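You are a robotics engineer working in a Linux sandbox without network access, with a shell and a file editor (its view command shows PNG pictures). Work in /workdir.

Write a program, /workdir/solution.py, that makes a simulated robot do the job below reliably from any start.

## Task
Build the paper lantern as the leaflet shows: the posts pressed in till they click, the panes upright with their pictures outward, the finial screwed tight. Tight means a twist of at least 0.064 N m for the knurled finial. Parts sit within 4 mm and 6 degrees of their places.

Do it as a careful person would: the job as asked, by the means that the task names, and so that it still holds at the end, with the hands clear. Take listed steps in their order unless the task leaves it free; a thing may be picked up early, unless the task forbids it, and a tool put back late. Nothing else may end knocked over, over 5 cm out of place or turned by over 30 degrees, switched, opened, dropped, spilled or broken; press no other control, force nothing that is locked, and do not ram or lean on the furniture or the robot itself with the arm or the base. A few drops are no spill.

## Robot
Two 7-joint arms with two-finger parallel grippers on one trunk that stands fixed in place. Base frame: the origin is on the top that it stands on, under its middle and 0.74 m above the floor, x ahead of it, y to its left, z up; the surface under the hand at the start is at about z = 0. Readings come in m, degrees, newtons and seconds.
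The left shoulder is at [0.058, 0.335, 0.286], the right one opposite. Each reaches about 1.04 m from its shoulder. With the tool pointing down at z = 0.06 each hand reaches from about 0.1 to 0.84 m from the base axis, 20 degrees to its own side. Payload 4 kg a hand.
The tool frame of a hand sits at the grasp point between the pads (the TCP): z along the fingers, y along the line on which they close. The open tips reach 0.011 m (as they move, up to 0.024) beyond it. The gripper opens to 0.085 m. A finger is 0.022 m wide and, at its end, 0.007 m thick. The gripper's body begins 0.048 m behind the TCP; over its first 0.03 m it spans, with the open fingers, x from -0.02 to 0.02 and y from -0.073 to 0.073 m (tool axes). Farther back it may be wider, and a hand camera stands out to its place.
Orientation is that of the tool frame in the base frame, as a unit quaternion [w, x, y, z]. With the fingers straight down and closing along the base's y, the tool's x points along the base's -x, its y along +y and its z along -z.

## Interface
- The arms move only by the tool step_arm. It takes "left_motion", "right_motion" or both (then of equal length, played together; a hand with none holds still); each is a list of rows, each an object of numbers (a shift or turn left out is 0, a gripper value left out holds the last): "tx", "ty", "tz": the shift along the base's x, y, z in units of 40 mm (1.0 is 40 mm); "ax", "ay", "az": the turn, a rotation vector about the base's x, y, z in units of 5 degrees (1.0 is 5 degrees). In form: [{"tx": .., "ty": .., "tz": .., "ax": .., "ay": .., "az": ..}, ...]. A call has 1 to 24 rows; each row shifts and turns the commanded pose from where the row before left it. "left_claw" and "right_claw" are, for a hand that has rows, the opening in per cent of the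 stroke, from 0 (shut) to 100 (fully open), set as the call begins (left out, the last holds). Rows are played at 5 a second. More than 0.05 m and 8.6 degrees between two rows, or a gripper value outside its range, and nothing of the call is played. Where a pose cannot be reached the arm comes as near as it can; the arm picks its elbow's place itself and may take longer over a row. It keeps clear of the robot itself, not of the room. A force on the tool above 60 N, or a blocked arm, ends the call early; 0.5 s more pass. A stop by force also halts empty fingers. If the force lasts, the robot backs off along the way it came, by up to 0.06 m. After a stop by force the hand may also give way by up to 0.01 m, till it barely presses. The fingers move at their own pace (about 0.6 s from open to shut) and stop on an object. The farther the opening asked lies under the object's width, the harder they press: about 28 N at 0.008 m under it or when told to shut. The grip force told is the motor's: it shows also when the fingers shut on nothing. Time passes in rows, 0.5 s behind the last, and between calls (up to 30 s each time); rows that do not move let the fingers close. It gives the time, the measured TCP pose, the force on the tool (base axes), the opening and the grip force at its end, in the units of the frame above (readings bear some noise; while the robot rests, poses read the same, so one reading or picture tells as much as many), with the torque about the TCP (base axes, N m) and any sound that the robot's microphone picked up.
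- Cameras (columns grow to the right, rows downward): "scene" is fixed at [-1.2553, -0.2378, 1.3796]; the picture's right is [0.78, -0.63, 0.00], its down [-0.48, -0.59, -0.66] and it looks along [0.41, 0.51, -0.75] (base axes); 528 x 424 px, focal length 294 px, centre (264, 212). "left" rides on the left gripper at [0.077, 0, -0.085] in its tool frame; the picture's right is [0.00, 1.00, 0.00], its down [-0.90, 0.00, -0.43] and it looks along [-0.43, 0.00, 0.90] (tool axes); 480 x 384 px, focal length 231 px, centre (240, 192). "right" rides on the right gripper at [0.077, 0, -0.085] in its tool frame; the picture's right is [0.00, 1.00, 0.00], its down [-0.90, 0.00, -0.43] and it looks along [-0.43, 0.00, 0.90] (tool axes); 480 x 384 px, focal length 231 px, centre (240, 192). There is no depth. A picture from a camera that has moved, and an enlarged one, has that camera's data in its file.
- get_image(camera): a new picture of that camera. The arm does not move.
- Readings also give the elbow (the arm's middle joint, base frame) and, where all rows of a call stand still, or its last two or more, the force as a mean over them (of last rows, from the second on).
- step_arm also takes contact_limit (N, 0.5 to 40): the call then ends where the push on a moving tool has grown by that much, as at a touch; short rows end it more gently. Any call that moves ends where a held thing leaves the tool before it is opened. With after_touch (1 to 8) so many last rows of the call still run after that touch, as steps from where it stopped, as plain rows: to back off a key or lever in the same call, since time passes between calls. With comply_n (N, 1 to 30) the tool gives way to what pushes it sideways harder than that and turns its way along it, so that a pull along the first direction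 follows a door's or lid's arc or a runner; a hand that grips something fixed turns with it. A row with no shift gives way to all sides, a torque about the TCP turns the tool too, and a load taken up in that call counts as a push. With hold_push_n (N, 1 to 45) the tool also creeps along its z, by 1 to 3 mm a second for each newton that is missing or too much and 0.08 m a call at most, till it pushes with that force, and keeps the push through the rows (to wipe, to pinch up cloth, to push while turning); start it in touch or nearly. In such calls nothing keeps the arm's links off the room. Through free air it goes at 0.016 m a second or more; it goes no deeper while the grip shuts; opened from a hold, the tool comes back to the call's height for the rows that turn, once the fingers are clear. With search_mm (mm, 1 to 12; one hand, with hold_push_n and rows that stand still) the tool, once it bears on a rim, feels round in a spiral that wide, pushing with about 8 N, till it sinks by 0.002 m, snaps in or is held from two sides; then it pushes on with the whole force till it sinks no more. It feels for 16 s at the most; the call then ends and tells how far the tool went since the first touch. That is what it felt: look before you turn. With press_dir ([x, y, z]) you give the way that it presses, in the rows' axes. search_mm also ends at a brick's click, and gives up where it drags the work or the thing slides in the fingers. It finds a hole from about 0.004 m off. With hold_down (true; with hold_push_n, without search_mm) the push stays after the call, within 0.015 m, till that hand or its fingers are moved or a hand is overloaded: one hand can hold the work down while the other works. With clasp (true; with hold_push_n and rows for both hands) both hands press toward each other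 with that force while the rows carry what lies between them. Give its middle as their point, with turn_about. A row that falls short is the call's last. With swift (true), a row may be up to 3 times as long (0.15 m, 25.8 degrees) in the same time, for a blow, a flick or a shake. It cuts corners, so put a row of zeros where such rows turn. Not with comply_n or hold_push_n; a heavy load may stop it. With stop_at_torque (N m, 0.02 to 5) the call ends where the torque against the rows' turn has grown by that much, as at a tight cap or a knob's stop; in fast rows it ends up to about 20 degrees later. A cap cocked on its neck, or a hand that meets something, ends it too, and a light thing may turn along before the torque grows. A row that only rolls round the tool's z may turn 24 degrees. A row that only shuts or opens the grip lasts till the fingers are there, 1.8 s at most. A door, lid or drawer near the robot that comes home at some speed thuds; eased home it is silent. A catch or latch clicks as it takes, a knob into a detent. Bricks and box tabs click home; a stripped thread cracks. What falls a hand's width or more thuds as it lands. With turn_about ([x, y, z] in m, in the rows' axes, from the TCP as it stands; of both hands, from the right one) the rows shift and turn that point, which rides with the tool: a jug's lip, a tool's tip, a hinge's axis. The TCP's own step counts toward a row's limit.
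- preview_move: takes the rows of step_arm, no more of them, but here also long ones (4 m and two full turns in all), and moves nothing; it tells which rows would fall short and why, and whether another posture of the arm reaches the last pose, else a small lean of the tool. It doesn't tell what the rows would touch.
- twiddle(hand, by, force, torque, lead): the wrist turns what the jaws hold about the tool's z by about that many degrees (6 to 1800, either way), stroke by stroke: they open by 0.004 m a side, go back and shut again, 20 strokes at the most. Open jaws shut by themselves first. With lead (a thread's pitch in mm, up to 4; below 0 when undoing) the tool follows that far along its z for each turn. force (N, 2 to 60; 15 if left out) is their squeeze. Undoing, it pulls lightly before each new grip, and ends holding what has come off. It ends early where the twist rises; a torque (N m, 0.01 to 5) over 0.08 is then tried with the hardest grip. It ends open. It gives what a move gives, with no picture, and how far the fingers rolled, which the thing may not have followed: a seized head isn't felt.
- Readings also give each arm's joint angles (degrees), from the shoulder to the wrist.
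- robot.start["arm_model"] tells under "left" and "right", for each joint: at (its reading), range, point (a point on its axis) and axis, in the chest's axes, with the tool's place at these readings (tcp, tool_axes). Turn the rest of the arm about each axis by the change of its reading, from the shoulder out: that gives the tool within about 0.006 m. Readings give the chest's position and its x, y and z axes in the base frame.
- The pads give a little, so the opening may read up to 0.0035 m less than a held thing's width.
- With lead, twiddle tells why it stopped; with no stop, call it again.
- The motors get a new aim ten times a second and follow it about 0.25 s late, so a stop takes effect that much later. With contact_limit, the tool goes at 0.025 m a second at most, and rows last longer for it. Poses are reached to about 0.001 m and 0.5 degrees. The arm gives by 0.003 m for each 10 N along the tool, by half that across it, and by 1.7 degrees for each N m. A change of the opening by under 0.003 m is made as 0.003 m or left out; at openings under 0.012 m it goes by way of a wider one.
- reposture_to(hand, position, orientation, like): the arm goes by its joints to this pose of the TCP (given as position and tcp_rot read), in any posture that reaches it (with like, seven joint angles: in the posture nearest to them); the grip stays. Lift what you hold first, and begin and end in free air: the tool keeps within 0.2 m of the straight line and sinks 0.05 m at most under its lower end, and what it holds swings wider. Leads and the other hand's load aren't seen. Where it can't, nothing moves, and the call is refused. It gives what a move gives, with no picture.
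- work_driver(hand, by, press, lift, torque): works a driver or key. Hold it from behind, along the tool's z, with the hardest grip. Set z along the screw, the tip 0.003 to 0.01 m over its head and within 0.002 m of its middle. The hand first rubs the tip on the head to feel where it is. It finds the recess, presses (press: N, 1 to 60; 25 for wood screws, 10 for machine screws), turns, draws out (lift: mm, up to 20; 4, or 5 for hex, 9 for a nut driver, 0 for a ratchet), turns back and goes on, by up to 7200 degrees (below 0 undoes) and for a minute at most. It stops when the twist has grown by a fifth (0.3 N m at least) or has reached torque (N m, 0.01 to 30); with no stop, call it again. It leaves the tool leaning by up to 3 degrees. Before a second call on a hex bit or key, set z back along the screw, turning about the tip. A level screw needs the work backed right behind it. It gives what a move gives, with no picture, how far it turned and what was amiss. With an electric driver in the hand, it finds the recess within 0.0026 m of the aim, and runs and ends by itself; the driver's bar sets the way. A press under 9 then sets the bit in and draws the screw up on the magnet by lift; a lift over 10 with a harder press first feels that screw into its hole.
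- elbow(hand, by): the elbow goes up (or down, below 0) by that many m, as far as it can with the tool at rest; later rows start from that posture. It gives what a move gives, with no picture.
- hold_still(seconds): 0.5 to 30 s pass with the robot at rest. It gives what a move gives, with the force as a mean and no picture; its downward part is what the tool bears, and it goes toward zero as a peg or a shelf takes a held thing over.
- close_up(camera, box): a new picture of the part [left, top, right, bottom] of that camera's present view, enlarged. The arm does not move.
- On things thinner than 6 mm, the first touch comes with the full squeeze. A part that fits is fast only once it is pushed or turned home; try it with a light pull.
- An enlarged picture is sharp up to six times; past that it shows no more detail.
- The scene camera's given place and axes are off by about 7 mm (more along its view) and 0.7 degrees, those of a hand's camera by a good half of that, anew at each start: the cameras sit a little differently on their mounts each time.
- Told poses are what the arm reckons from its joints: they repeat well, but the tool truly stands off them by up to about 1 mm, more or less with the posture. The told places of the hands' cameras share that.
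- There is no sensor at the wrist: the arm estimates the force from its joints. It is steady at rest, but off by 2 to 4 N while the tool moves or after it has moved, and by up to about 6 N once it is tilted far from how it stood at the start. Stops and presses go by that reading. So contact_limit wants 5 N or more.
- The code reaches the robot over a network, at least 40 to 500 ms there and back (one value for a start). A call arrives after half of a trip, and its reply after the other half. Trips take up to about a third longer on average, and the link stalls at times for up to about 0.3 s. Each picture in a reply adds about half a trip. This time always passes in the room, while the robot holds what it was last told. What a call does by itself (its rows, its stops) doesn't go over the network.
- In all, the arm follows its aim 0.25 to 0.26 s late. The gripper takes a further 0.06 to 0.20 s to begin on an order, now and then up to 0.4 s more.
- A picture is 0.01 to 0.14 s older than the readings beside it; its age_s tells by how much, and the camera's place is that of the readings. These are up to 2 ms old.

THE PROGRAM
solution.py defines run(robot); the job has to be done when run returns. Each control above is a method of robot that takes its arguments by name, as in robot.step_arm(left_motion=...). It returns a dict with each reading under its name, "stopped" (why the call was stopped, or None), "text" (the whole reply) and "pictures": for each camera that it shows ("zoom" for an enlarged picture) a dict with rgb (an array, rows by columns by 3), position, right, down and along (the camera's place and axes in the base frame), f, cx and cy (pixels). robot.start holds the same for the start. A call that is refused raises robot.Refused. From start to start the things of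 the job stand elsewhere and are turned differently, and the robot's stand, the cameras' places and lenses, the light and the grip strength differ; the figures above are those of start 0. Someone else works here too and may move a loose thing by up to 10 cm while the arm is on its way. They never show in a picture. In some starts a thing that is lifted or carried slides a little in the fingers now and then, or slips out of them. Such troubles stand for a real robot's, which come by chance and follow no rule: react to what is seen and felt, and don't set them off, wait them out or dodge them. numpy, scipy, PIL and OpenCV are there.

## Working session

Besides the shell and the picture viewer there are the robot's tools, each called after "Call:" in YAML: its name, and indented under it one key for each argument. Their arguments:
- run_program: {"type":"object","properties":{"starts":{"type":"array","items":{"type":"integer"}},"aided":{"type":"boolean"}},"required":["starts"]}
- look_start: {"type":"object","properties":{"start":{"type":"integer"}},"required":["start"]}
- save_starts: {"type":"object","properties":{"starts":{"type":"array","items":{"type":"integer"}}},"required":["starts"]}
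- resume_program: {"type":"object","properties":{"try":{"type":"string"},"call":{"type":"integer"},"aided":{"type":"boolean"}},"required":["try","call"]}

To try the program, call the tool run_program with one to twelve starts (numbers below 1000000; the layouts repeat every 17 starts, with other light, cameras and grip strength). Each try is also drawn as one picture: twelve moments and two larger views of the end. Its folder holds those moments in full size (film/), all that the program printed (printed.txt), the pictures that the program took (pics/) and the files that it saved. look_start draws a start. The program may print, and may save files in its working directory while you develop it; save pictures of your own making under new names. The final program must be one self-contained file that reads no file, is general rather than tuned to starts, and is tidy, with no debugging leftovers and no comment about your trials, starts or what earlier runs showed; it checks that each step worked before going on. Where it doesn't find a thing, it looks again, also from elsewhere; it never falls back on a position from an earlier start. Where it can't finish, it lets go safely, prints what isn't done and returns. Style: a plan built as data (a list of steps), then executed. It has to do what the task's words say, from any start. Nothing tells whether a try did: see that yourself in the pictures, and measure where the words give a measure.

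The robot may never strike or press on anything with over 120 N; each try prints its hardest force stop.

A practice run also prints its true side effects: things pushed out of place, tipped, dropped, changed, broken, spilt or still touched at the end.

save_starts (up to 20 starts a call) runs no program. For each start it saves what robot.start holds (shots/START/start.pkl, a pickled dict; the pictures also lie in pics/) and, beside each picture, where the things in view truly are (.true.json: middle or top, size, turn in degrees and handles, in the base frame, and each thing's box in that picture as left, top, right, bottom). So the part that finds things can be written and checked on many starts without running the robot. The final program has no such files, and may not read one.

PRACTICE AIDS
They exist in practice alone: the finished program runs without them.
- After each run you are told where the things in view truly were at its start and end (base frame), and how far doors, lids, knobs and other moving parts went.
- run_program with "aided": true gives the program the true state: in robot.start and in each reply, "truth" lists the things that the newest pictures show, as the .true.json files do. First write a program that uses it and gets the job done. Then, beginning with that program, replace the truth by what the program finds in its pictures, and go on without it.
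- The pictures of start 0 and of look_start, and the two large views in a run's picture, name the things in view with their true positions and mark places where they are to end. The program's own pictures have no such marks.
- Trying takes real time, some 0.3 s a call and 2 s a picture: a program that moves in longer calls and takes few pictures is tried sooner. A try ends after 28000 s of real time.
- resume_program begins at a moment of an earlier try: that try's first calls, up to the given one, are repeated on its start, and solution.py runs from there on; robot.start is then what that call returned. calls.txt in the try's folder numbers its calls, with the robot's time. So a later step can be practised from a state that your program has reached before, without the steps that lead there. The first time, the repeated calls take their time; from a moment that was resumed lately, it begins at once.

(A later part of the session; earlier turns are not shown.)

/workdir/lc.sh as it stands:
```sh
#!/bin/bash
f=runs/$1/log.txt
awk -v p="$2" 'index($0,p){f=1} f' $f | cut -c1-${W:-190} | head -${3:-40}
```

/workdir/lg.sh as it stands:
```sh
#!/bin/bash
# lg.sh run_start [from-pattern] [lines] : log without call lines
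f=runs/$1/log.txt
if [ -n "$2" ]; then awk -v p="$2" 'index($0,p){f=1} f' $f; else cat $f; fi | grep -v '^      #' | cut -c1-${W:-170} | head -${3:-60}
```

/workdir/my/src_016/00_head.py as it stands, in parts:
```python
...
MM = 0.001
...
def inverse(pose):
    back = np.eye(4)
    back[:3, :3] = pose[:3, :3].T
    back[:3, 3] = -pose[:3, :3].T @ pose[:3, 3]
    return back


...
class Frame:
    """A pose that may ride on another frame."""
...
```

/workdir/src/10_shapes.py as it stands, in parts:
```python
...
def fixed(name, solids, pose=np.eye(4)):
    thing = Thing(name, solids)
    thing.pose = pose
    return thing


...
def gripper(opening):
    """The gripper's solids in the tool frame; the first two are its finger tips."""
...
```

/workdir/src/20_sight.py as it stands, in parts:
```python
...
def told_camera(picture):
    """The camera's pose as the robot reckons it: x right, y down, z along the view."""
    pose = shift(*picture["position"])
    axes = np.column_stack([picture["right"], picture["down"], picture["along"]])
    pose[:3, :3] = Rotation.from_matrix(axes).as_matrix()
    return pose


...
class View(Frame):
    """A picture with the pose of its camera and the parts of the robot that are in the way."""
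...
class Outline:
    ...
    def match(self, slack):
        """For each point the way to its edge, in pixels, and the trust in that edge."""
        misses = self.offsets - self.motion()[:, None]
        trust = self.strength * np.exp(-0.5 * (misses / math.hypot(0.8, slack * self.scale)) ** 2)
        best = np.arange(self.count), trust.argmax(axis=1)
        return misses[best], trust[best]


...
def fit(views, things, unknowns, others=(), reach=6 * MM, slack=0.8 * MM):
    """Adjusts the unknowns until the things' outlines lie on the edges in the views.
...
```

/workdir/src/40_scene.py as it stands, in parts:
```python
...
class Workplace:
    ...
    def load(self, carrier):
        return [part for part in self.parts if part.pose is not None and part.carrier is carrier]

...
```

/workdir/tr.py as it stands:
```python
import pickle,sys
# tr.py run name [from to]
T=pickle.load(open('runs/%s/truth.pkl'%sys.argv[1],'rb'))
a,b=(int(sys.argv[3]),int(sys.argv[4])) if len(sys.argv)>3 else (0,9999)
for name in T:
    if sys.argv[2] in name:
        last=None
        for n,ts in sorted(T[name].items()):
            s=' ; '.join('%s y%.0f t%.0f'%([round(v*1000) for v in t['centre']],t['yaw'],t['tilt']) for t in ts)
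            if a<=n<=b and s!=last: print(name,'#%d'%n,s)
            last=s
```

```bash
cd /workdir && W=190 ./lg.sh 017_start151 'STEP putting on the roof' 32;  python3 tr.py 017_start151 'roof' | head -12; ls shots | tr '\n' ' '
```

```text
STEP putting on the roof t755 call 454
   grasp roof right pick (426.8 -443.7 56.5|y-0.0 t180.0) strain 0.23 place (299.4 -200.0 181.5|y-0.3 t179.9) strain 0.00
   fit091 t766 roof 0.88 (429.9 -445.3 0.2|y1.2 t0.0) | roof[3.2,-1.6,0.2,0,0,1.2] cpu0.1
   home_in [-0.1  0.1 -0.4] -> [-0.1  0.1 -0.4] ang 0.17
   fit092 t770 roof 0.76 (430.0 -445.3 0.5|y1.4 t0.0) | roof[0,-0.1,0.3,0,0,0.2] cpu0.0
   fit093 t778 base 0.38 (299.9 -199.4 1.0|y0.0 t0.1) post 0.66  post 0.82  post 0.00  post 0.00  | base[0.7,0.5,0,0,0,0.3] cpu0.1
   fit094 t786 roof 0.84 (299.7 -199.0 148.8|y-0.1 t0.3) base 0.60  post 0.91  post 0.78  post 0.87  post 0.00  | base[0,0.2,-0.2,0,-0.1,0] View[0.2,-0.6,-0.1,0,0.1,0.1] roof[0.1,-0.5,-0.7,0
   home_in [-0.3  0.1 -0.3] -> [-0.3  0.1 -0.3] ang 0.32
   fit095 t794 roof 0.86 (299.9 -199.1 124.9|y0.1 t0.4) base 0.89  post 0.91  post 0.00  post 0.87  post 0.00  | base[-1.0,0.1,-0.5,0,0.1,-0.2] View[0.1,-0.4,-0.4,0,0.3,0.2] roof[0.8,0,0.6,-
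STEP putting on the finial t794 call 480
   grasp finial left pick (393.6 321.0 32.5|y-0.0 t165.0) strain 0.00 place (303.1 -194.4 211.4|y60.1 t164.7) strain 0.00
   fit096 t804 finial 0.70 (387.6 320.7 -0.1|y0.0 t0.0) | finia[-0.8,-0.3,-0.1,0,0,0] cpu0.0
   home_in [-0.7  0.  -0.1] -> [-0.7  0.  -0.1] ang 0.26
   fit097 t808 finial 0.86 (386.5 321.2 -0.0|y0.0 t0.0) | finia[-1.1,0.5,0,0,0,0] cpu0.0
   fit098 t816 roof 0.83 (299.8 -199.0 124.9|y-0.3 t0.4) | base[-0.1,0.1,0,0,0,-0.3] cpu0.0
   fit099 t822 finial 0.71 (299.8 -196.4 199.5|y60.0 t1.2) roof 0.78  | base[-0.5,0.5,-0.6,0,0,0.1] View[-0.4,1.0,0,0,0,0] finia[0.7,-1.2,-2.7,0.2,1.4,0] cpu0.2
   home_in [-0.9 -0.1  0.3] -> [ 0.2 -0.3  0.3] ang 0.12
   TROUBLE t829 the finial rests on the rim of its seat
   fit100 t831 roof 0.38 (301.3 -204.1 124.3|y-0.4 t0.4) | base[2.1,-5.5,0,0,0,-0.2] cpu0.0
   search base (377.1 -104.7 0.0|y58.6 t0.0) -0.06
   search base (499.1 -424.4 0.0|y3.9 t0.0) 0.04
   search base (465.3 -416.9 0.0|y85.9 t0.0) 0.06
   search base (491.6 -413.2 0.0|y85.9 t0.0) 0.02
   TROUBLE t884 the base is nowhere to be seen
   fit101 t890 roof 0.38 (301.3 -204.0 124.3|y0.3 t0.4) | base[2.0,-5.5,0,0,0,0.4] cpu0.0
   search base (377.1 -104.7 0.0|y58.6 t0.0) -0.06
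   search base (499.1 -428.2 0.0|y7.8 t0.0) 0.04
   search base (465.3 -416.9 0.0|y85.9 t0.0) 0.06
   search base (491.6 -413.2 0.0|y85.9 t0.0) 0.01
   TROUBLE t940 the base is nowhere to be seen
   fit102 t946 roof 0.39 (301.0 -205.0 124.3|y0.4 t0.4) | base[1.7,-6.5,0,0,0,0.6] cpu0.0
   search base (373.4 -108.4 0.0|y58.6 t0.0) -0.06
lantern roof #1 [430, -446, 29] y-89 t0
lantern roof #464 [430, -445, 29] y-89 t0
lantern roof #465 [430, -445, 58] y-89 t0
lantern roof #467 [299, -200, 187] y-91 t0
lantern roof #469 [300, -200, 176] y-90 t0
lantern roof #475 [300, -200, 163] y-90 t0
lantern roof #476 [300, -200, 153] y-90 t0
lantern roof #505 [300, -200, 176] y-90 t0
lantern roof #508 [371, 585, 365] y-58 t19
lantern roof #509 [371, 584, 365] y-58 t19
lantern roof #524 [371, 584, 365] y-58 t18
lantern roof #542 [300, -200, 178] y-90 t1
0 1 10 11 12 13 14 15 16 2 3 4 5 6 7 8 9 
```

```bash
cd /workdir && W=230 ./lc.sh 017_start151 'fit099' 14; echo;  W=230 ./lc.sh 017_start147 'fit085' 12; python3 tr.py 017_start147 finial | tail -22;  python3 tr.py 017_start151 finial 480 512; W=230 ./lc.sh 017_start136 'STEP putting on the finial' 60 | tail -42
```

```text
   fit099 t822 finial 0.71 (299.8 -196.4 199.5|y60.0 t1.2) roof 0.78  | base[-0.5,0.5,-0.6,0,0,0.1] View[-0.4,1.0,0,0,0,0] finia[0.7,-1.2,-2.7,0.2,1.4,0] cpu0.2
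      #500 t824.6 step l n5  P[303.7, -195.6, 214.0] F[0.3, 0.2, 1.7] w23.1 J43,38,-25,76,1,60,-123 
      #501 t825.8 step l n2  P[302.6, -195.4, 214.0] F[0.7, 0.6, 1.6] w23.1 J43,38,-25,76,1,60,-123 
   home_in [-0.9 -0.1  0.3] -> [ 0.2 -0.3  0.3] ang 0.12
      #502 t827.9 step l n5 {'contact_limit': 5.0} P[302.5, -195.7, 210.5] F[0.4, 0.9, 2.6] w23.1 J43,38,-25,77,1,59,-123 stopped in row 5 (left hand): the force on the tool changed by as much as was asked; the commanded pose now 
      #503 t829.4 step l n4 {'hold_push_n': 6} P[302.6, -196.0, 210.4] F[-0.3, 1.5, 5.7] w23.1 J43,38,-25,77,1,59,-123 
   TROUBLE t829 the finial rests on the rim of its seat
      #505 t831.3 step l n4  P[302.3, -195.9, 233.4] F[0.7, 0.8, 0.1] w23.1 J44,37,-25,74,1,62,-123 
   fit100 t831 roof 0.38 (301.3 -204.1 124.3|y-0.4 t0.4) | base[2.1,-5.5,0,0,0,-0.2] cpu0.0
      #508 t836.9 step l n19  P[371.0, 570.2, 421.4] F[0.9, -0.9, -0.6] w23.1 J-23,10,17,75,-1,94,-50 
      #510 t839.1 step r n5 {'right_claw': 100.0} P[313.5, -290.0, 298.7] F[1.2, -1.5, -0.7] w85.1 J-30,-6,-35,113,-3,72,-83 
      #513 t843.4 step r n13 {'right_claw': 100.0} P[385.7, -167.3, 298.9] F[1.5, -2.3, -1.1] w85.1 J-14,15,-50,97,12,74,-19 
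   search base (377.1 -104.7 0.0|y58.6 t0.0) -0.06
      #516 t848.5 step r n16  P[369.5, -669.4, 420.3] F[1.8, -0.5, 0.0] w85.1 J-54,20,-12,61,5,98,-46 

   fit085 t845 finial 0.83 (301.6 0.4 196.7|y0.1 t1.9) roof 0.91  | base[-0.1,0,-0.2,-0.2,0,-0.1] View[-0.7,-1.5,0.6,-0.1,0.1,0] finia[-1.6,-0.3,0.9,0.5,-1.6,0] cpu0.2
      #440 t848.8 step r n4  P[300.3, 3.0, 210.4] F[0.1, -1.8, -0.3] w23.6 J49,22,-8,98,4,63,2 
      #441 t850.2 step r n2  P[301.4, 3.4, 210.6] F[-1.4, -2.3, -0.2] w23.6 J49,22,-8,98,4,63,2 
   home_in [1.4 0.8 0. ] -> [ 0.3  0.4 -0.2] ang 0.16
      #442 t852.2 step r n5 {'contact_limit': 5.0} P[301.4, 3.6, 207.1] F[-0.8, -3.0, 0.9] w23.6 J49,22,-8,98,4,63,2 stopped in row 5 (right hand): the force on the tool changed by as much as was asked; the commanded pose now lies
      #443 t854.0 step r n4 {'hold_push_n': 6} P[301.5, 3.7, 207.1] F[-1.6, -4.2, 6.6] w23.6 J49,22,-8,98,4,62,2 
   TROUBLE t854 the finial rests on the rim of its seat
      #445 t856.2 step r n4  P[302.0, 3.3, 230.4] F[-0.6, -3.2, 0.2] w23.6 J48,21,-8,96,3,66,3 
   fit086 t856 roof 0.91 (300.9 1.1 125.4|y0.3 t0.4) | base[0.2,0.1,0,0,0,0.2] cpu0.0
      #447 t858.4 step r n2 {'contact_limit': 8.0} P[301.8, 3.2, 222.7] F[-1.4, -0.7, -0.7] w23.6 J48,21,-8,97,4,65,3 
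      #448 t859.6 step r n1  P[302.0, 3.3, 223.2] F[-1.3, -0.7, -0.7] w23.6 J48,21,-8,97,4,65,3 
   fit087 t860 finial 0.88 (302.4 2.0 198.0|y0.1 t1.5) roof 0.91  | base[0,-0.1,0,-0.1,0,-0.1] View[-0.5,-1.5,0.6,-0.1,0.1,0] finia[-0.3,0,-0.3,0.3,1.8,0] cpu0.2
knurled finial #448 [302, 4, 213] y93 t3
knurled finial #451 [301, 4, 199] y93 t5
knurled finial #452 [302, 4, 200] y93 t5
knurled finial #453 [303, 4, 197] y93 t5
knurled finial #456 [303, 4, 220] y93 t5
knurled finial #458 [303, 4, 212] y93 t5
knurled finial #462 [302, 3, 212] y93 t2
knurled finial #465 [302, 3, 213] y93 t2
knurled finial #466 [301, 4, 200] y93 t5
knurled finial #467 [302, 4, 200] y93 t5
knurled finial #468 [302, 4, 197] y93 t5
knurled finial #469 [303, 4, 197] y93 t5
knurled finial #470 [303, 5, 197] y93 t5
knurled finial #471 [302, 3, 220] y93 t4
knurled finial #473 [302, 4, 211] y93 t4
knurled finial #477 [302, 4, 200] y93 t4
knurled finial #478 [302, 4, 197] y93 t5
knurled finial #479 [302, 4, 197] y93 t4
knurled finial #480 [302, 4, 197] y93 t5
knurled finial #481 [503, -439, 54] y33 t4
knurled finial #482 [503, -439, 17] y33 t3
knurled finial #483 [503, -440, 16] y35 t0
knurled finial #489 [390, 321, 16] y-140 t0
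knurled finial #490 [389, 320, 46] y-140 t0
knurled finial #492 [301, -198, 224] y-79 t1
knurled finial #494 [301, -198, 214] y-79 t1
knurled finial #500 [302, -200, 198] y-79 t2
knurled finial #501 [300, -199, 198] y-80 t2
knurled finial #502 [300, -200, 194] y-79 t0
knurled finial #503 [300, -200, 194] y-78 t0
knurled finial #505 [300, -200, 218] y-78 t0
knurled finial #508 [371, 571, 405] y-46 t19
   grasp finial left pick (316.3 -310.7 32.3|y180.0 t165.0) strain 0.40 place (281.1 147.7 211.7|y104.9 t165.0) strain 0.13
   grasp finial left pick (315.8 -310.7 30.2|y180.0 t165.0) strain 0.40 place (288.0 144.1 209.6|y14.9 t164.9) strain 0.00
   grasp finial left pick (315.8 -310.7 30.2|y180.0 t165.0) strain 0.40 place (286.5 146.7 209.6|y44.9 t164.9) strain 0.00
   grasp finial left pick (315.8 -310.7 30.2|y180.0 t165.0) strain 0.40 place (284.0 148.2 209.7|y74.9 t164.9) strain 0.00
   grasp finial left pick (316.3 -310.7 32.3|y180.0 t165.0) strain 0.40 place (277.4 144.0 211.7|y164.9 t165.1) strain 0.37
   grasp finial left pick (312.8 -305.6 30.2|y150.0 t150.0) strain 0.11 place (275.3 135.5 209.7|y-135.2 t150.1) strain 0.00
      #441 t699.8 step l n24 {'left_claw': 54.1} P[281.7, -289.4, 138.4] F[-0.8, 1.2, 2.0] w46.4 J63,49,-33,80,64,54,89 
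      #442 t700.9 step l n2 {'left_claw': 54.1} P[282.2, -288.5, 90.8] F[-0.5, -0.4, 1.7] w46.0 J64,52,-30,83,68,50,84 
   fit082 t701 finial 0.80 (322.5 -311.4 -0.2|y0.0 t0.0) | finia[1.0,-0.7,0.1,0,0,0] cpu0.0
      #444 t702.7 step l n3  P[294.8, -295.0, 69.2] F[-1.4, 1.4, 1.9] w46.0 J64,55,-29,81,70,48,83 
      #445 t705.2 step l n9 {'contact_limit': 9.0} P[313.5, -307.6, 30.4] F[0.7, 0.9, 3.0] w46.0 J64,60,-27,78,72,46,82 
      #446 t706.3 step l n2  P[313.2, -305.7, 30.4] F[1.2, 0.6, 3.2] w46.4 J64,60,-27,78,72,46,82 
      #447 t707.4 step l n2  P[314.1, -306.6, 30.3] F[0.8, 0.7, 3.6] w46.0 J64,60,-27,78,72,46,82 
   home_in [ 0.3  1.3 -0.1] -> [-0.3  0.3 -0. ] ang 0.23
   fit083 t707 finial 0.83 (324.7 -312.7 0.1|y0.0 t0.0) | finia[2.2,-1.3,0.2,0,0,0] cpu0.0
      #449 t709.7 step l n4 {'left_claw': 0.0} P[314.1, -306.6, 30.4] F[0.7, 0.7, 3.7] w22.6 J64,60,-27,78,72,46,82 
      #450 t711.3 step l n4  P[314.3, -306.7, 60.8] F[-1.4, -0.9, 1.6] w22.6 J63,57,-28,78,69,48,86 
      #452 t717.0 step l n23  P[275.1, 135.4, 238.5] F[0.6, 0.2, 2.2] w22.6 J46,12,-29,117,33,72,44 
   fit084 t717 roof 0.77 (282.0 141.6 125.3|y-45.2 t0.1) | base[-0.3,-1.0,0,0,0,-0.1] cpu0.0
      #454 t718.7 step l n3 {'contact_limit': 8.0} P[274.3, 134.8, 227.4] F[1.0, 0.2, 1.1] w22.6 J46,13,-29,118,34,70,42 
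      #455 t719.7 step l n1  P[274.5, 135.0, 227.6] F[1.1, 0.1, 1.1] w22.6 J46,13,-29,118,34,70,43 
      #458 t725.3 step r n16 {'right_claw': 100.0} P[396.0, 47.1, 432.7] F[-0.4, -0.1, -0.6] w85.0 J33,31,-14,45,-8,106,-88 
   fit085 t725 finial 0.86 (277.7 139.0 194.9|y75.1 t8.4) roof 0.86  | base[-0.7,-0.6,-0.1,0.1,-0.1,0.2] View[-2.3,0.3,0.3,-0.1,0.1,0] finia[0.7,0.6,0.7,-0.2,8.1,0.1] cpu0.2
      #460 t727.1 step l n3 {'contact_limit': 8.0} P[274.9, 133.3, 227.5] F[-1.3, -0.1, 2.1] w22.6 J54,19,-28,117,39,77,32 
      #461 t728.0 step l n1  P[274.3, 134.0, 228.5] F[-0.3, 0.8, 1.2] w22.6 J54,18,-29,118,39,77,32 
   fit086 t728 finial 0.88 (280.7 141.6 197.1|y75.3 t0.2) roof 0.83  | base[-0.4,-0.3,-0.2,0.1,0,0] View[-2.6,0,0.2,-0.1,0.1,0] finia[0,0.1,-0.2,0,0.3,0] cpu0.2
      #464 t730.6 step l n4  P[274.1, 132.9, 215.9] F[-0.1, -0.1, -0.2] w22.6 J54,20,-28,119,40,75,30 
      #465 t731.7 step l n2  P[274.8, 133.7, 216.0] F[-1.1, 0.5, 0.1] w22.6 J54,20,-28,119,40,75,30 
   home_in [0.5 0.5 0.3] -> [-0.2 -0.3  0.2] ang 0.33
      #466 t733.3 step l n5 {'contact_limit': 5.0} P[274.8, 133.3, 213.3] F[-2.6, -0.6, -0.9] w22.6 J54,20,-28,119,40,75,30 stopped in row 4 (left hand): the force on the tool changed by as much as was asked; the commanded pose no
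      #467 t734.9 step l n4 {'hold_push_n': 6} P[275.1, 132.9, 211.9] F[-3.2, 0.6, 6.3] w22.6 J54,20,-28,119,40,75,30 
      #468 t737.1 step l n4 {'left_claw': 44.7} P[275.0, 132.8, 211.9] F[-2.8, 0.0, 1.3] w37.4 J54,20,-28,119,40,75,30 
      #469 t738.8 step l n5  P[274.4, 133.6, 263.7] F[-1.5, -0.6, 1.8] w37.4 J52,15,-29,114,37,82,38 
   fit087 t739 finial 0.74 (282.5 140.9 179.7|y-45.0 t2.8) base 0.92  post 0.00  post 0.00  post 0.00  post 0.00  | base[2.2,0.3,0.6,0,0,0] View[-1.1,-0.2,-0.2,0,0.1,0] finia[-0.4,-0.5,0.2,-2.8,-0.6,0] cpu0.3
STEP screwing the finial tight t739 call 471
   grasp finial left pick (283.2 142.0 205.9|y-45.0 t177.2) strain 0.00 place (283.2 142.0 205.9|y-45.0 t177.2) strain 0.00
      #473 t744.4 step r n16  P[369.4, -570.2, 419.6] F[-0.5, -0.2, -1.5] w85.0 J-19,10,22,76,-2,94,-49 
      #475 t748.0 step l n13 {'left_claw': 54.1} P[285.7, 143.8, 275.6] F[-3.1, -0.7, 4.4] w45.6 J25,1,-11,112,-3,68,10 
   fit088 t748 finial 0.70 (283.6 141.6 179.7|y-45.0 t2.8) | finia[0.3,1.3,0,0,0,0] cpu0.1
      #477 t749.8 step l n3  P[285.7, 144.3, 250.9] F[-2.0, -1.6, 1.8] w45.6 J26,2,-11,116,-3,62,10 
      #478 t752.5 step l n10 {'contact_limit': 9.0} P[285.3, 142.2, 205.6] F[-2.7, -1.5, 4.0] w45.6 J26,6,-12,121,-2,53,9 
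      #479 t753.7 step l n2  P[283.8, 142.3, 205.7] F[-2.4, -1.6, 3.9] w45.6 J26,6,-12,121,-2,53,8 
```

```bash
cd /workdir && python3 -c "
import cv2,numpy as np
a=[cv2.imread('runs/017_start142/fits/%03d.jpg'%i) for i in (46,49)]
b=[cv2.imread('runs/017_start147/fits/%03d.jpg'%i) for i in (85,)]+[cv2.imread('runs/017_start142/fits/044.jpg')]
cv2.imwrite('my/a.png',np.vstack([np.hstack(a),np.hstack(b)]))
"
```

```text
Traceback (most recent call last):
  File "<string>", line 5, in <module>
    cv2.imwrite('my/a.png',np.vstack([np.hstack(a),np.hstack(b)]))
                           ~~~~~~~~~^^^^^^^^^^^^^^^^^^^^^^^^^^^^^
ValueError: all the input array dimensions except for the concatenation axis must match exactly, but along dimension 1, the array at index 0 has size 960 and the array at index 1 has size 1440
```

View /workdir/my/a.png

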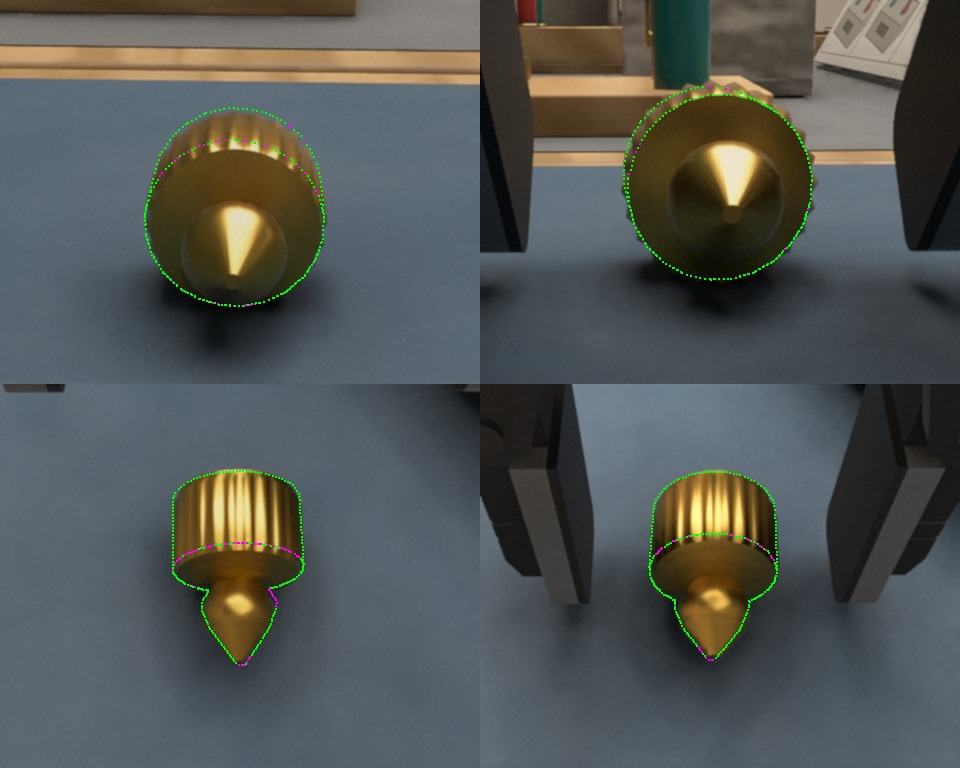

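```bash
cd /workdir && cat > tile.py <<'E'
import cv2,numpy as np,sys
# tile.py run:fit[:view] ... -> my/a.png (3 tiles a row)
T=[]
for a in sys.argv[1:]:
    p=a.split(':'); im=cv2.imread('runs/%s/fits/%03d.jpg'%(p[0],int(p[1]))) if len(p)>1 else cv2.imread(a)
    if im.shape[0]!=384: im=cv2.resize(im,(480,384))
    ts=[im[:,i:i+480] for i in range(0,im.shape[1],480)]
    T+=[ts[int(p[2])]] if len(p)>2 else ts
n=3 if len(T)!=4 else 2
T+=[0*T[0]]*(-len(T)%n if len(T)>n else 0)
cv2.imwrite('my/a.png',np.vstack([np.hstack(T[i:i+n]) for i in range(0,len(T),n)]))
E
python3 tile.py 017_start142:46 017_start142:49 017_start147:85 017_start147:82
```

```text
(no output)
```

View /workdir/my/a.png

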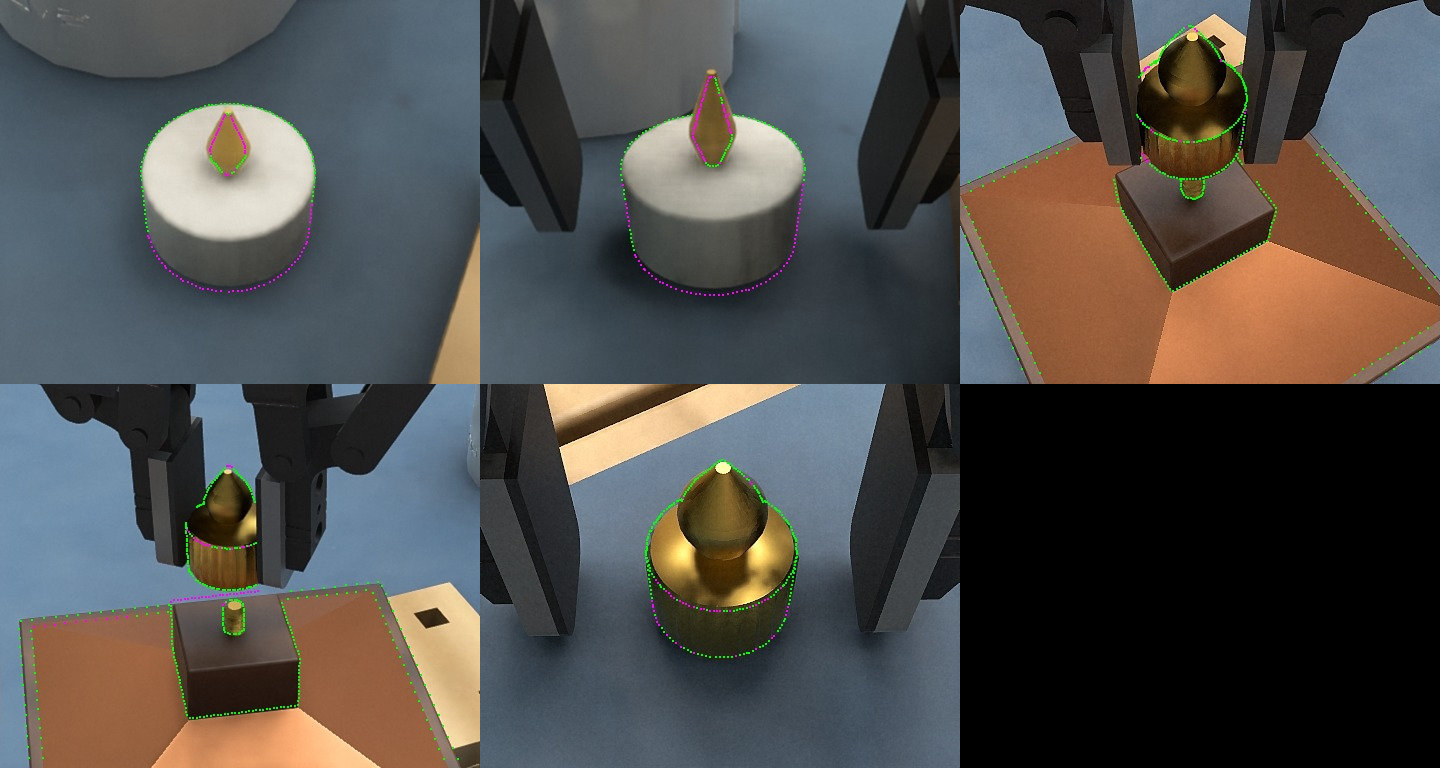

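```bash
cd /workdir && cat dv.py dat.py tr.py; ls runs/017_start147 runs/017_start147/pics | head -40; python3 tr.py 017_start147 finial 420 445; python3 tr.py 017_start136 finial 440 470;  python3 - <<'E'
import pickle
t=pickle.load(open('/workdir/runs/017_start147/truth.pkl','rb'))
k=sorted(t['knurled finial'])
print(t['knurled finial'][443] if 443 in k else k[-30:])
E
```

```text
# offline helpers
import glob,pickle,numpy as np,cv2,time
exec(''.join(open(f).read() for f in sorted(glob.glob('src/[0-2]*.py'))))
import dat
def tool(reply,h):
    w,x,y,z=reply[h+'_tcp_rot']; T=shift(*reply[h+'_position']); T[:3,:3]=Rotation.from_quat([x,y,z,w]).as_matrix(); return T
def parts(reply):
    out=[make_mast()]
    for h,s in(('left',1),('right',-1)):
        T=tool(reply,h); out.append(fixed('g',gripper(reply[h+'_grip_width']),T))
        e=np.array(reply[h+'_elbow']); w=apply(T,[0,0,-.3095]); sh=np.array([.06,s*.335,.286])
        out.append(fixed('a',[limb(np.array([.06,s*.33,0]),sh,.05),limb(sh,e,.05),limb(e,w,.048),limb(w,apply(T,[0,0,-.17]),.046)]))
    return out
def draw(view,things,others=(),k=1,rot=False):
    im=cv2.resize(view.rgb[...,::-1].astype(np.uint8),None,fx=k,fy=k,interpolation=cv2.INTER_CUBIC)
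    for t in things:
        if t.pose is None: continue
        o=Outline(view,t,[u for u in list(things)+list(others) if u is not t and u.pose is not None],3*MM)
        if not o.count: continue
        m,tr=o.match(.4*MM)
        for p,w in zip(o.pixels,tr):
            q=np.rint((p+.5)*k-.5).astype(int); cv2.circle(im,(int(q[0]),int(q[1])),0 if k==1 else 1,(0,255,0) if w>.2 else (255,0,255),-1)
    return cv2.rotate(im,cv2.ROTATE_180) if rot else im
def sheet(ims,cols,name='my/a.png'):
    ims=list(ims)
    while len(ims)%cols: ims.append(np.zeros_like(ims[0]))
    cv2.imwrite(name,np.vstack([np.hstack(ims[i:i+cols]) for i in range(0,len(ims),cols)]))
def ps(T):
    return '(%.1f %.1f %.1f | yaw %.1f tilt %.1f)'%(*(T[:3,3]*1000),azimuth(T[:3,0]),angle_between(T[:3,2],UP))
import pickle,glob,json,numpy as np
def layout(s):
    T={}
    for f in glob.glob(f'shots/{s%17}/pics/*.true.json'):
        for t in json.load(open(f))['things']: T[(t['name'],round(t['centre'][0],2),round(t['centre'][1],2))]=t
    return T
def survey(s):
    d=pickle.load(open(sorted(glob.glob(f'runs/*_start{s}/survey.pkl'))[-1],'rb'))
    T={}
    for r in d['rec']+[d['start']]:
        for t in r['truth']:
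            if not any(u['name']==t['name'] and np.linalg.norm(np.subtract(u['centre'],t['centre']))<.005 for u in T.values()): T[len(T)]=t
    return d,list(T.values())
import pickle,sys
# tr.py run name [from to]
T=pickle.load(open('runs/%s/truth.pkl'%sys.argv[1],'rb'))
a,b=(int(sys.argv[3]),int(sys.argv[4])) if len(sys.argv)>3 else (0,9999)
for name in T:
    if sys.argv[2] in name:
        last=None
        for n,ts in sorted(T[name].items()):
            s=' ; '.join('%s y%.0f t%.0f'%([round(v*1000) for v in t['centre']],t['yaw'],t['tilt']) for t in ts)
            if a<=n<=b and s!=last: print(name,'#%d'%n,s)
            last=s
runs/017_start147:
calls.txt
film
film.png
fits
log.txt
pics
printed.txt
solution.py
state_00.pkl
state_01.pkl
state_02.pkl
state_03.pkl
state_04.pkl
state_05.pkl
state_06.pkl
state_07.pkl
state_08.pkl
state_09.pkl
state_10.pkl
state_11.pkl
state_12.pkl
state_13.pkl
state_14.pkl
state_15.pkl
state_16.pkl
state_19.pkl
terrain.png
truth.pkl

runs/017_start147/pics:
000_left.json
000_left.png
000_right.json
000_right.png
000_scene.json
000_scene.png
012_left.json
012_left.png
016_left.json
knurled finial #425 [479, -556, 16] y93 t0
knurled finial #426 [479, -556, 46] y93 t0
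knurled finial #428 [302, 1, 224] y93 t0
knurled finial #430 [303, 2, 214] y93 t0
knurled finial #436 [302, 3, 212] y93 t4
knurled finial #440 [301, 3, 200] y93 t3
knurled finial #441 [302, 4, 200] y93 t3
knurled finial #442 [302, 4, 197] y93 t3
knurled finial #445 [302, 4, 220] y93 t3
knurled finial #450 [322, -311, 46] y137 t0
knurled finial #452 [282, 142, 219] y-150 t6
knurled finial #453 [281, 142, 219] y-150 t6
knurled finial #454 [281, 141, 208] y-150 t6
knurled finial #455 [281, 142, 208] y-150 t6
knurled finial #458 [281, 141, 208] y-150 t6
knurled finial #460 [283, 142, 210] y-150 t3
knurled finial #461 [283, 143, 211] y-150 t3
knurled finial #464 [282, 142, 198] y-150 t3
knurled finial #465 [283, 142, 198] y-150 t3
knurled finial #466 [283, 142, 196] y-150 t0
knurled finial #467 [284, 142, 194] y-150 t0
knurled finial #468 [283, 142, 194] y-150 t0
[{'name': 'knurled finial', 'centre': [0.302, 0.004, 0.197], 'size': [0.024, 0.024, 0.032], 'yaw': 93.0, 'tilt': 3, 'foot_top_z': [0.18, 0.214]}]
```

```bash
cd /workdir && python3 tile.py 017_start151:99 017_start136:85 017_start136:83 017_start151:97
```

```text
(no output)
```

View /workdir/my/a.png

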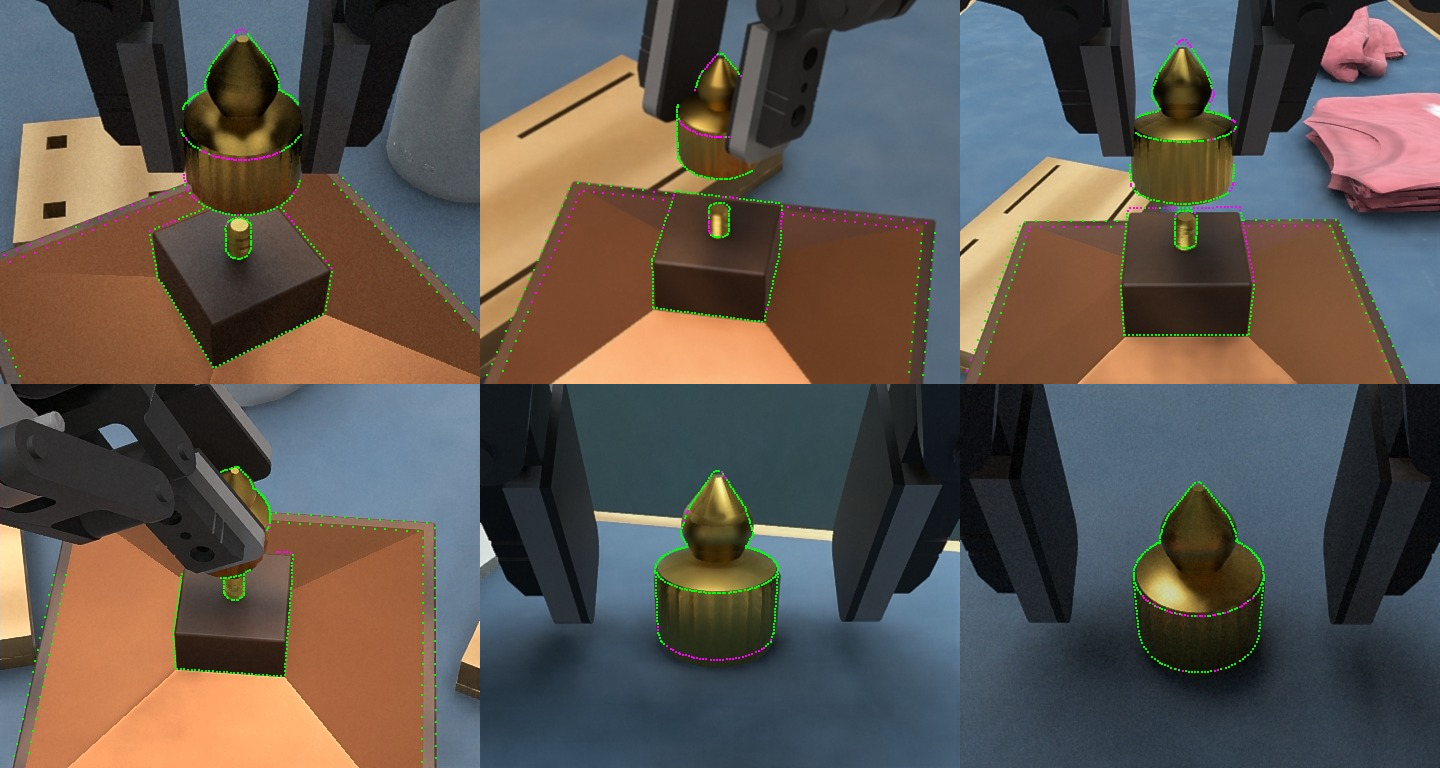

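```bash
cd /workdir && cat runs/017_start147/pics/0[5-6]*zoom.json | head -c 900; echo; ls runs/017_start147/pics | tr '\n' ' ' | cut -c1-900; echo; python3 - <<'E'
import glob,cv2,numpy as np
rows=[]
for d in sorted(glob.glob('runs/0*_start*'))+sorted(glob.glob('shots/*')):
    out=[]
    for h in('left','right'):
        f=glob.glob(d+'/pics/000_%s.png'%h)
        if not f: continue
        im=cv2.imread(f[0])[...,::-1].reshape(-1,3).astype(float)
        b=im[(im[:,2]>im[:,0]*1.15)&(im[:,1]>im[:,0]*1.05)&(im[:,1]>50)]
        out.append(tuple(np.median(b,0).astype(int).tolist()) if len(b)>3000 else None)
    rows.append((d.split('start')[-1].split('/')[-1],out))
R=dict(rows)
a=np.array([t for v in R.values() for t in v if t])
print(len(a),np.percentile(a[:,1],[0,5,10,25,50,75,90,95,100]))
print(sorted([(t,k) for k,v in R.items() for t in v if t],key=lambda x:-x[0][1])[:10])
print(sorted([(t,k) for k,v in R.items() for t in v if t],key=lambda x:x[0][1])[:6])
E
```

```text
{"position": [0.3536, -0.0902, 0.2291], "right": [-0.8661, -0.5, 0.0034], "down": [-0.4499, 0.7823, 0.4308], "along": [-0.218, 0.3716, -0.9024], "f": 358.1, "cx": 235.4, "cy": 207.5, "age_s": 0.039}{"position": [0.4139, 0.094, 0.3195], "right": [0.6403, -0.7682, 0.0001], "down": [-0.6943, -0.5786, 0.428], "along": [-0.3287, -0.2741, -0.9039], "f": 504.6, "cx": 237.8, "cy": 200.7, "age_s": 0.019}{"position": [0.2212, 0.0663, 0.2287], "right": [0.6417, 0.7669, 0.0045], "down": [0.6905, -0.5804, 0.4315], "along": [0.3336, -0.2738, -0.9021], "f": 346.9, "cx": 243.0, "cy": 207.0, "age_s": 0.035}{"position": [0.1794, -0.0453, 0.2835], "right": [-0.3434, 0.9392, -0.0016], "down": [0.8474, 0.3105, 0.4308], "along": [0.405, 0.1466, -0.9025], "f": 482.7, "cx": 231.7, "cy": 202.4, "age_s": 0.036}
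000_left.json 000_left.png 000_right.json 000_right.png 000_scene.json 000_scene.png 012_left.json 012_left.png 016_left.json 016_left.png 024_right.json 024_right.png 028_right.json 028_right.png 034_zoom.json 034_zoom.png 038_zoom.json 038_zoom.png 042_zoom.json 042_zoom.png 046_zoom.json 046_zoom.png 056_zoom.json 056_zoom.png 059_zoom.json 059_zoom.png 063_zoom.json 063_zoom.png 067_zoom.json 067_zoom.png 071_zoom.json 071_zoom.png 075_zoom.json 075_zoom.png 081_zoom.json 081_zoom.png 085_zoom.json 085_zoom.png 089_zoom.json 089_zoom.png 093_zoom.json 093_zoom.png 111_zoom.json 111_zoom.png 115_zoom.json 115_zoom.png 121_zoom.json 121_zoom.png 126_zoom.json 126_zoom.png 131_zoom.json 131_zoom.png 135_zoom.json 135_zoom.png 139_zoom.json 139_zoom.png 158_zoom.json 158_zoom.png 161_zoom.json 161_zoom.png 167_zoom.json 167_zoom.png 170_zoom.json 170_zoom.png 173_zoom.json 173_zoom.png 1

98 [ 96.   108.   111.   116.   125.   131.   137.3  143.15 252.  ]
[((203, 252, 255), '137'), ((123, 154, 174), '135'), ((128, 151, 168), '2'), ((120, 145, 165), '8'), ((124, 144, 158), '122'), ((121, 143, 164), '13'), ((117, 139, 155), '107'), ((116, 139, 155), '127'), ((110, 139, 163), '5'), ((110, 138, 159), '125')]
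[((77, 96, 114), '151'), ((77, 102, 121), '109'), ((87, 105, 121), '104'), ((87, 106, 123), '4'), ((86, 108, 126), '107'), ((86, 108, 124), '110')]
```

```bash
cd /workdir && p=runs/017_start137/pics; ls $p | grep png | tr '\n' ' ' | cut -c1-500; python3 tile.py $p/000_right.png $p/000_left.png shots/1/pics/000_right.png 017_start137:19:0 017_start137:19:1 017_start137:19:2; grep -n 'Frame\[' runs/017_start137/log.txt | cut -c1-200
```

```text
000_left.png 000_right.png 000_scene.png 012_left.png 015_left.png 022_right.png 025_right.png 032_zoom.png 036_zoom.png 040_zoom.png 044_zoom.png 053_zoom.png 057_zoom.png 061_zoom.png 065_zoom.png 073_zoom.png 076_zoom.png 080_zoom.png 083_zoom.png 089_left.png 093_left.png 099_right.png 102_right.png 110_zoom.png 113_zoom.png 119_left.png 122_left.png 128_right.png 132_right.png 137_left.png 141_left.png 146_right.png 149_right.png 155_zoom.png 159_zoom.png 162_zoom.png 165_zoom.png 169_zoom.
37:   fit010 t66 base 0.92 (299.5 99.0 0.0|y0.3 t0.0) | base[0,0,0,0,0,-0.1] Frame[-0.1,1.3,-0.1,0.3,0,0] cpu0.2
58:   fit019 t101 base 0.77 (298.3 98.5 0.0|y-0.5 t0.0) | base[-0.1,0.1,0,0,0,-0.1] Frame[-0.8,-0.1,0.1,0,0.2,0.3] cpu0.1
```

View /workdir/my/a.png

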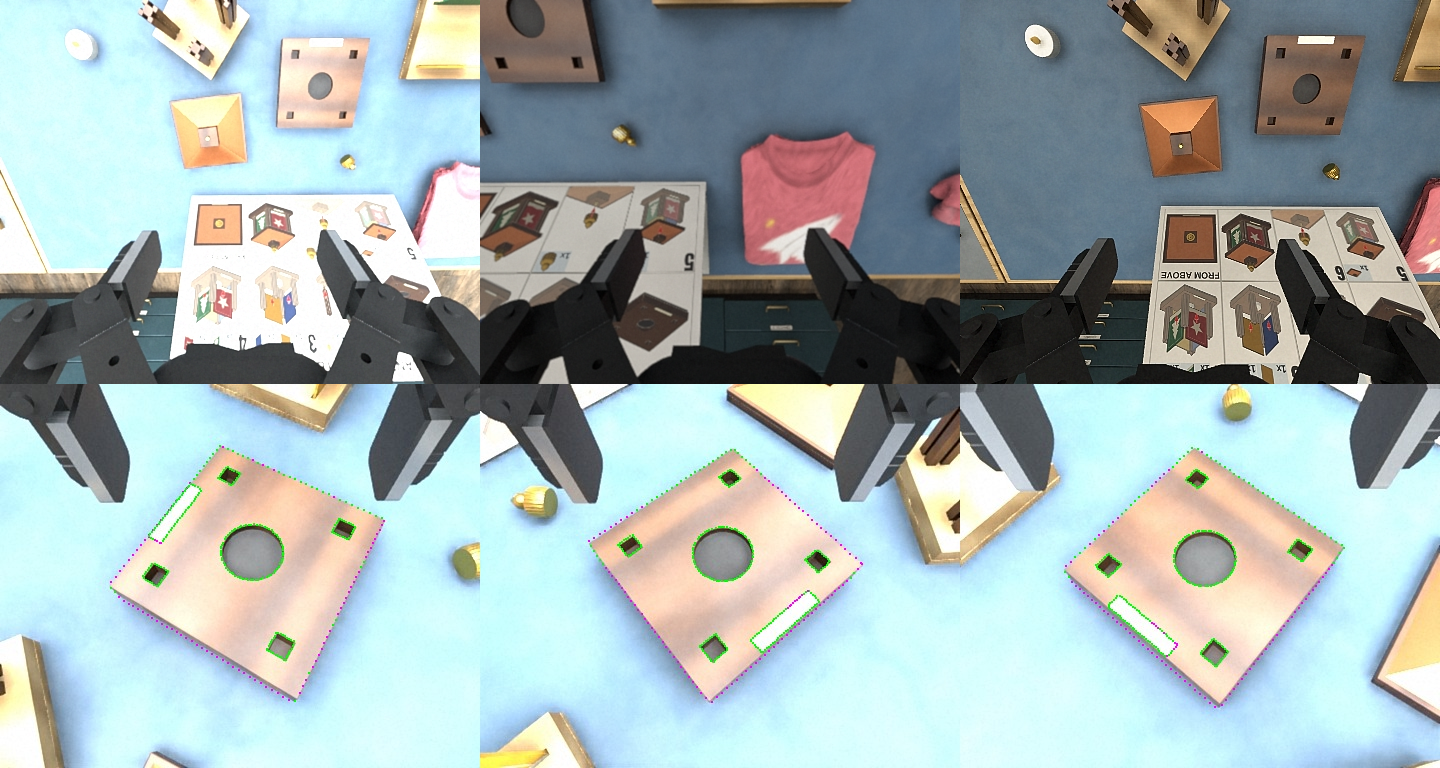

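Call:
save_starts:
  starts: [800,801,802,803,804,805,806,807,808,809,810,811,812,813,814,815,816,817,818,819]

```text
shots/800: start.pkl, pics/000_scene.true.json, pics/000_right.true.json, pics/000_left.true.json
shots/801: start.pkl, pics/000_scene.true.json, pics/000_right.true.json, pics/000_left.true.json
shots/802: start.pkl, pics/000_scene.true.json, pics/000_right.true.json, pics/000_left.true.json
shots/803: start.pkl, pics/000_scene.true.json, pics/000_right.true.json, pics/000_left.true.json
shots/804: start.pkl, pics/000_scene.true.json, pics/000_right.true.json, pics/000_left.true.json
shots/805: start.pkl, pics/000_scene.true.json, pics/000_right.true.json, pics/000_left.true.json
shots/806: start.pkl, pics/000_scene.true.json, pics/000_right.true.json, pics/000_left.true.json
shots/807: start.pkl, pics/000_scene.true.json, pics/000_right.true.json, pics/000_left.true.json
shots/808: start.pkl, pics/000_scene.true.json, pics/000_right.true.json, pics/000_left.true.json
shots/809: start.pkl, pics/000_scene.true.json, pics/000_right.true.json, pics/000_left.true.json
shots/810: start.pkl, pics/000_scene.true.json, pics/000_right.true.json, pics/000_left.true.json
shots/811: start.pkl, pics/000_scene.true.json, pics/000_right.true.json, pics/000_left.true.json
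shots/812: start.pkl, pics/000_scene.true.json, pics/000_right.true.json, pics/000_left.true.json
shots/813: start.pkl, pics/000_scene.true.json, pics/000_right.true.json, pics/000_left.true.json
shots/814: start.pkl, pics/000_scene.true.json, pics/000_right.true.json, pics/000_left.true.json
shots/815: start.pkl, pics/000_scene.true.json, pics/000_right.true.json, pics/000_left.true.json
shots/816: start.pkl, pics/000_scene.true.json, pics/000_right.true.json, pics/000_left.true.json
shots/817: start.pkl, pics/000_scene.true.json, pics/000_right.true.json, pics/000_left.true.json
shots/818: start.pkl, pics/000_scene.true.json, pics/000_right.true.json, pics/000_left.true.json
shots/819: start.pkl, pics/000_scene.true.json, pics/000_right.true.json, pics/000_left.true.json
```

```bash
cd /workdir && cat > off.py <<'E'
# offline access to the pictures of runs
from dv import *
import json,os,re
def picture(f):
    d=json.load(open(f[:-4]+'.json')); d['rgb']=cv2.imread(f)[...,::-1]; return d
class Run:
    def __init__(s,name):
        s.dir='runs/'+name; s.name=name
        s.state=pickle.load(open(sorted(glob.glob(s.dir+'/state_*.pkl'))[-1],'rb'))
        s.truth=pickle.load(open(s.dir+'/truth.pkl','rb'))
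        s.calls={}
        for l in open(s.dir+'/calls.txt'):
            m=re.match(r'\s*(\d+)',l)
            if m: s.calls[int(m[1])]=l
        s.w={}
        w={'l':85.,'r':85.}
        for l in open(s.dir+'/log.txt'):
            m=re.match(r'\s+#(\d+) t\S+ \w+ (\w) .* w([-\d.]+) J',l)
            if m: w=dict(w); w[m[2]]=float(m[3]); s.w[int(m[1])]=w
    def pics(s): return [(int(os.path.basename(f).split('_')[0]),f) for f in sorted(glob.glob(s.dir+'/pics/*.png')) if 'scene' not in f]
    def hand(s,n): return 0 if 'left' in s.calls[n] else 1
    def opening(s,n,h): return max(0,s.w[max(k for k in s.w if k<n)]['lr'[h]]*MM)
    def view(s,n,f=None):
        f=f or dict(s.pics())[n]; h=s.hand(n); lens,tint_,mount=s.state['hands'][h]; p=picture(f)
        tool=told_camera(p)@inverse(mount)
        v=View(p,Frame(lens),[fixed('g',gripper(s.opening(n,h)),tool)],tint_); v.tool=tool; v.h=h; v.n=n; v.opening=s.opening(n,h); return v
    def at(s,name,n):
        T=s.truth.get(name,{}); k=[k for k in T if k<=n]
        return T[max(k)] if k else []
E
head -c 600 runs/017_start147/calls.txt; grep -n -m3 close_up runs/017_start147/calls.txt; ls runs | tail -30 | tr '\n' ' '
```

```text
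1 0.3 s preview_move
2 6.1 s step_arm
3 9.4 s step_arm
4 10.0 s preview_move
5 15.7 s step_arm
6 19.1 s step_arm
7 19.6 s preview_move
8 21.2 s step_arm
9 21.7 s get_image
10 22.4 s preview_move
11 26.3 s step_arm
12 26.8 s get_image
13 27.6 s preview_move
14 31.8 s step_arm
15 37.8 s reposture_to
16 38.3 s preview_move
17 39.9 s step_arm
18 40.4 s get_image
19 41.1 s preview_move
20 44.5 s step_arm
21 44.9 s get_image
22 45.7 s preview_move
23 49.0 s step_arm
24 56.3 s preview_move
25 60.6 s step_arm
26 61.1 s close_up
27 62.1 s preview_move
28 65.7 s step_arm
29 66.2 s close_up
30 67.2 s pre26:26 61.1 s close_up
29:29 66.2 s close_up
32:32 71.2 s close_up
013_start2 014_start2 015_start119 015_start120 015_start121 015_start122 015_start123 015_start125 015_start127 015_start130 015_start131 015_start132 015_start134 015_start135 016_start119 016_start120 016_start121 016_start123 016_start127 016_start130 016_start132 016_start134 017_start136 017_start137 017_start138 017_start140 017_start142 017_start147 017_start149 017_start151 
```

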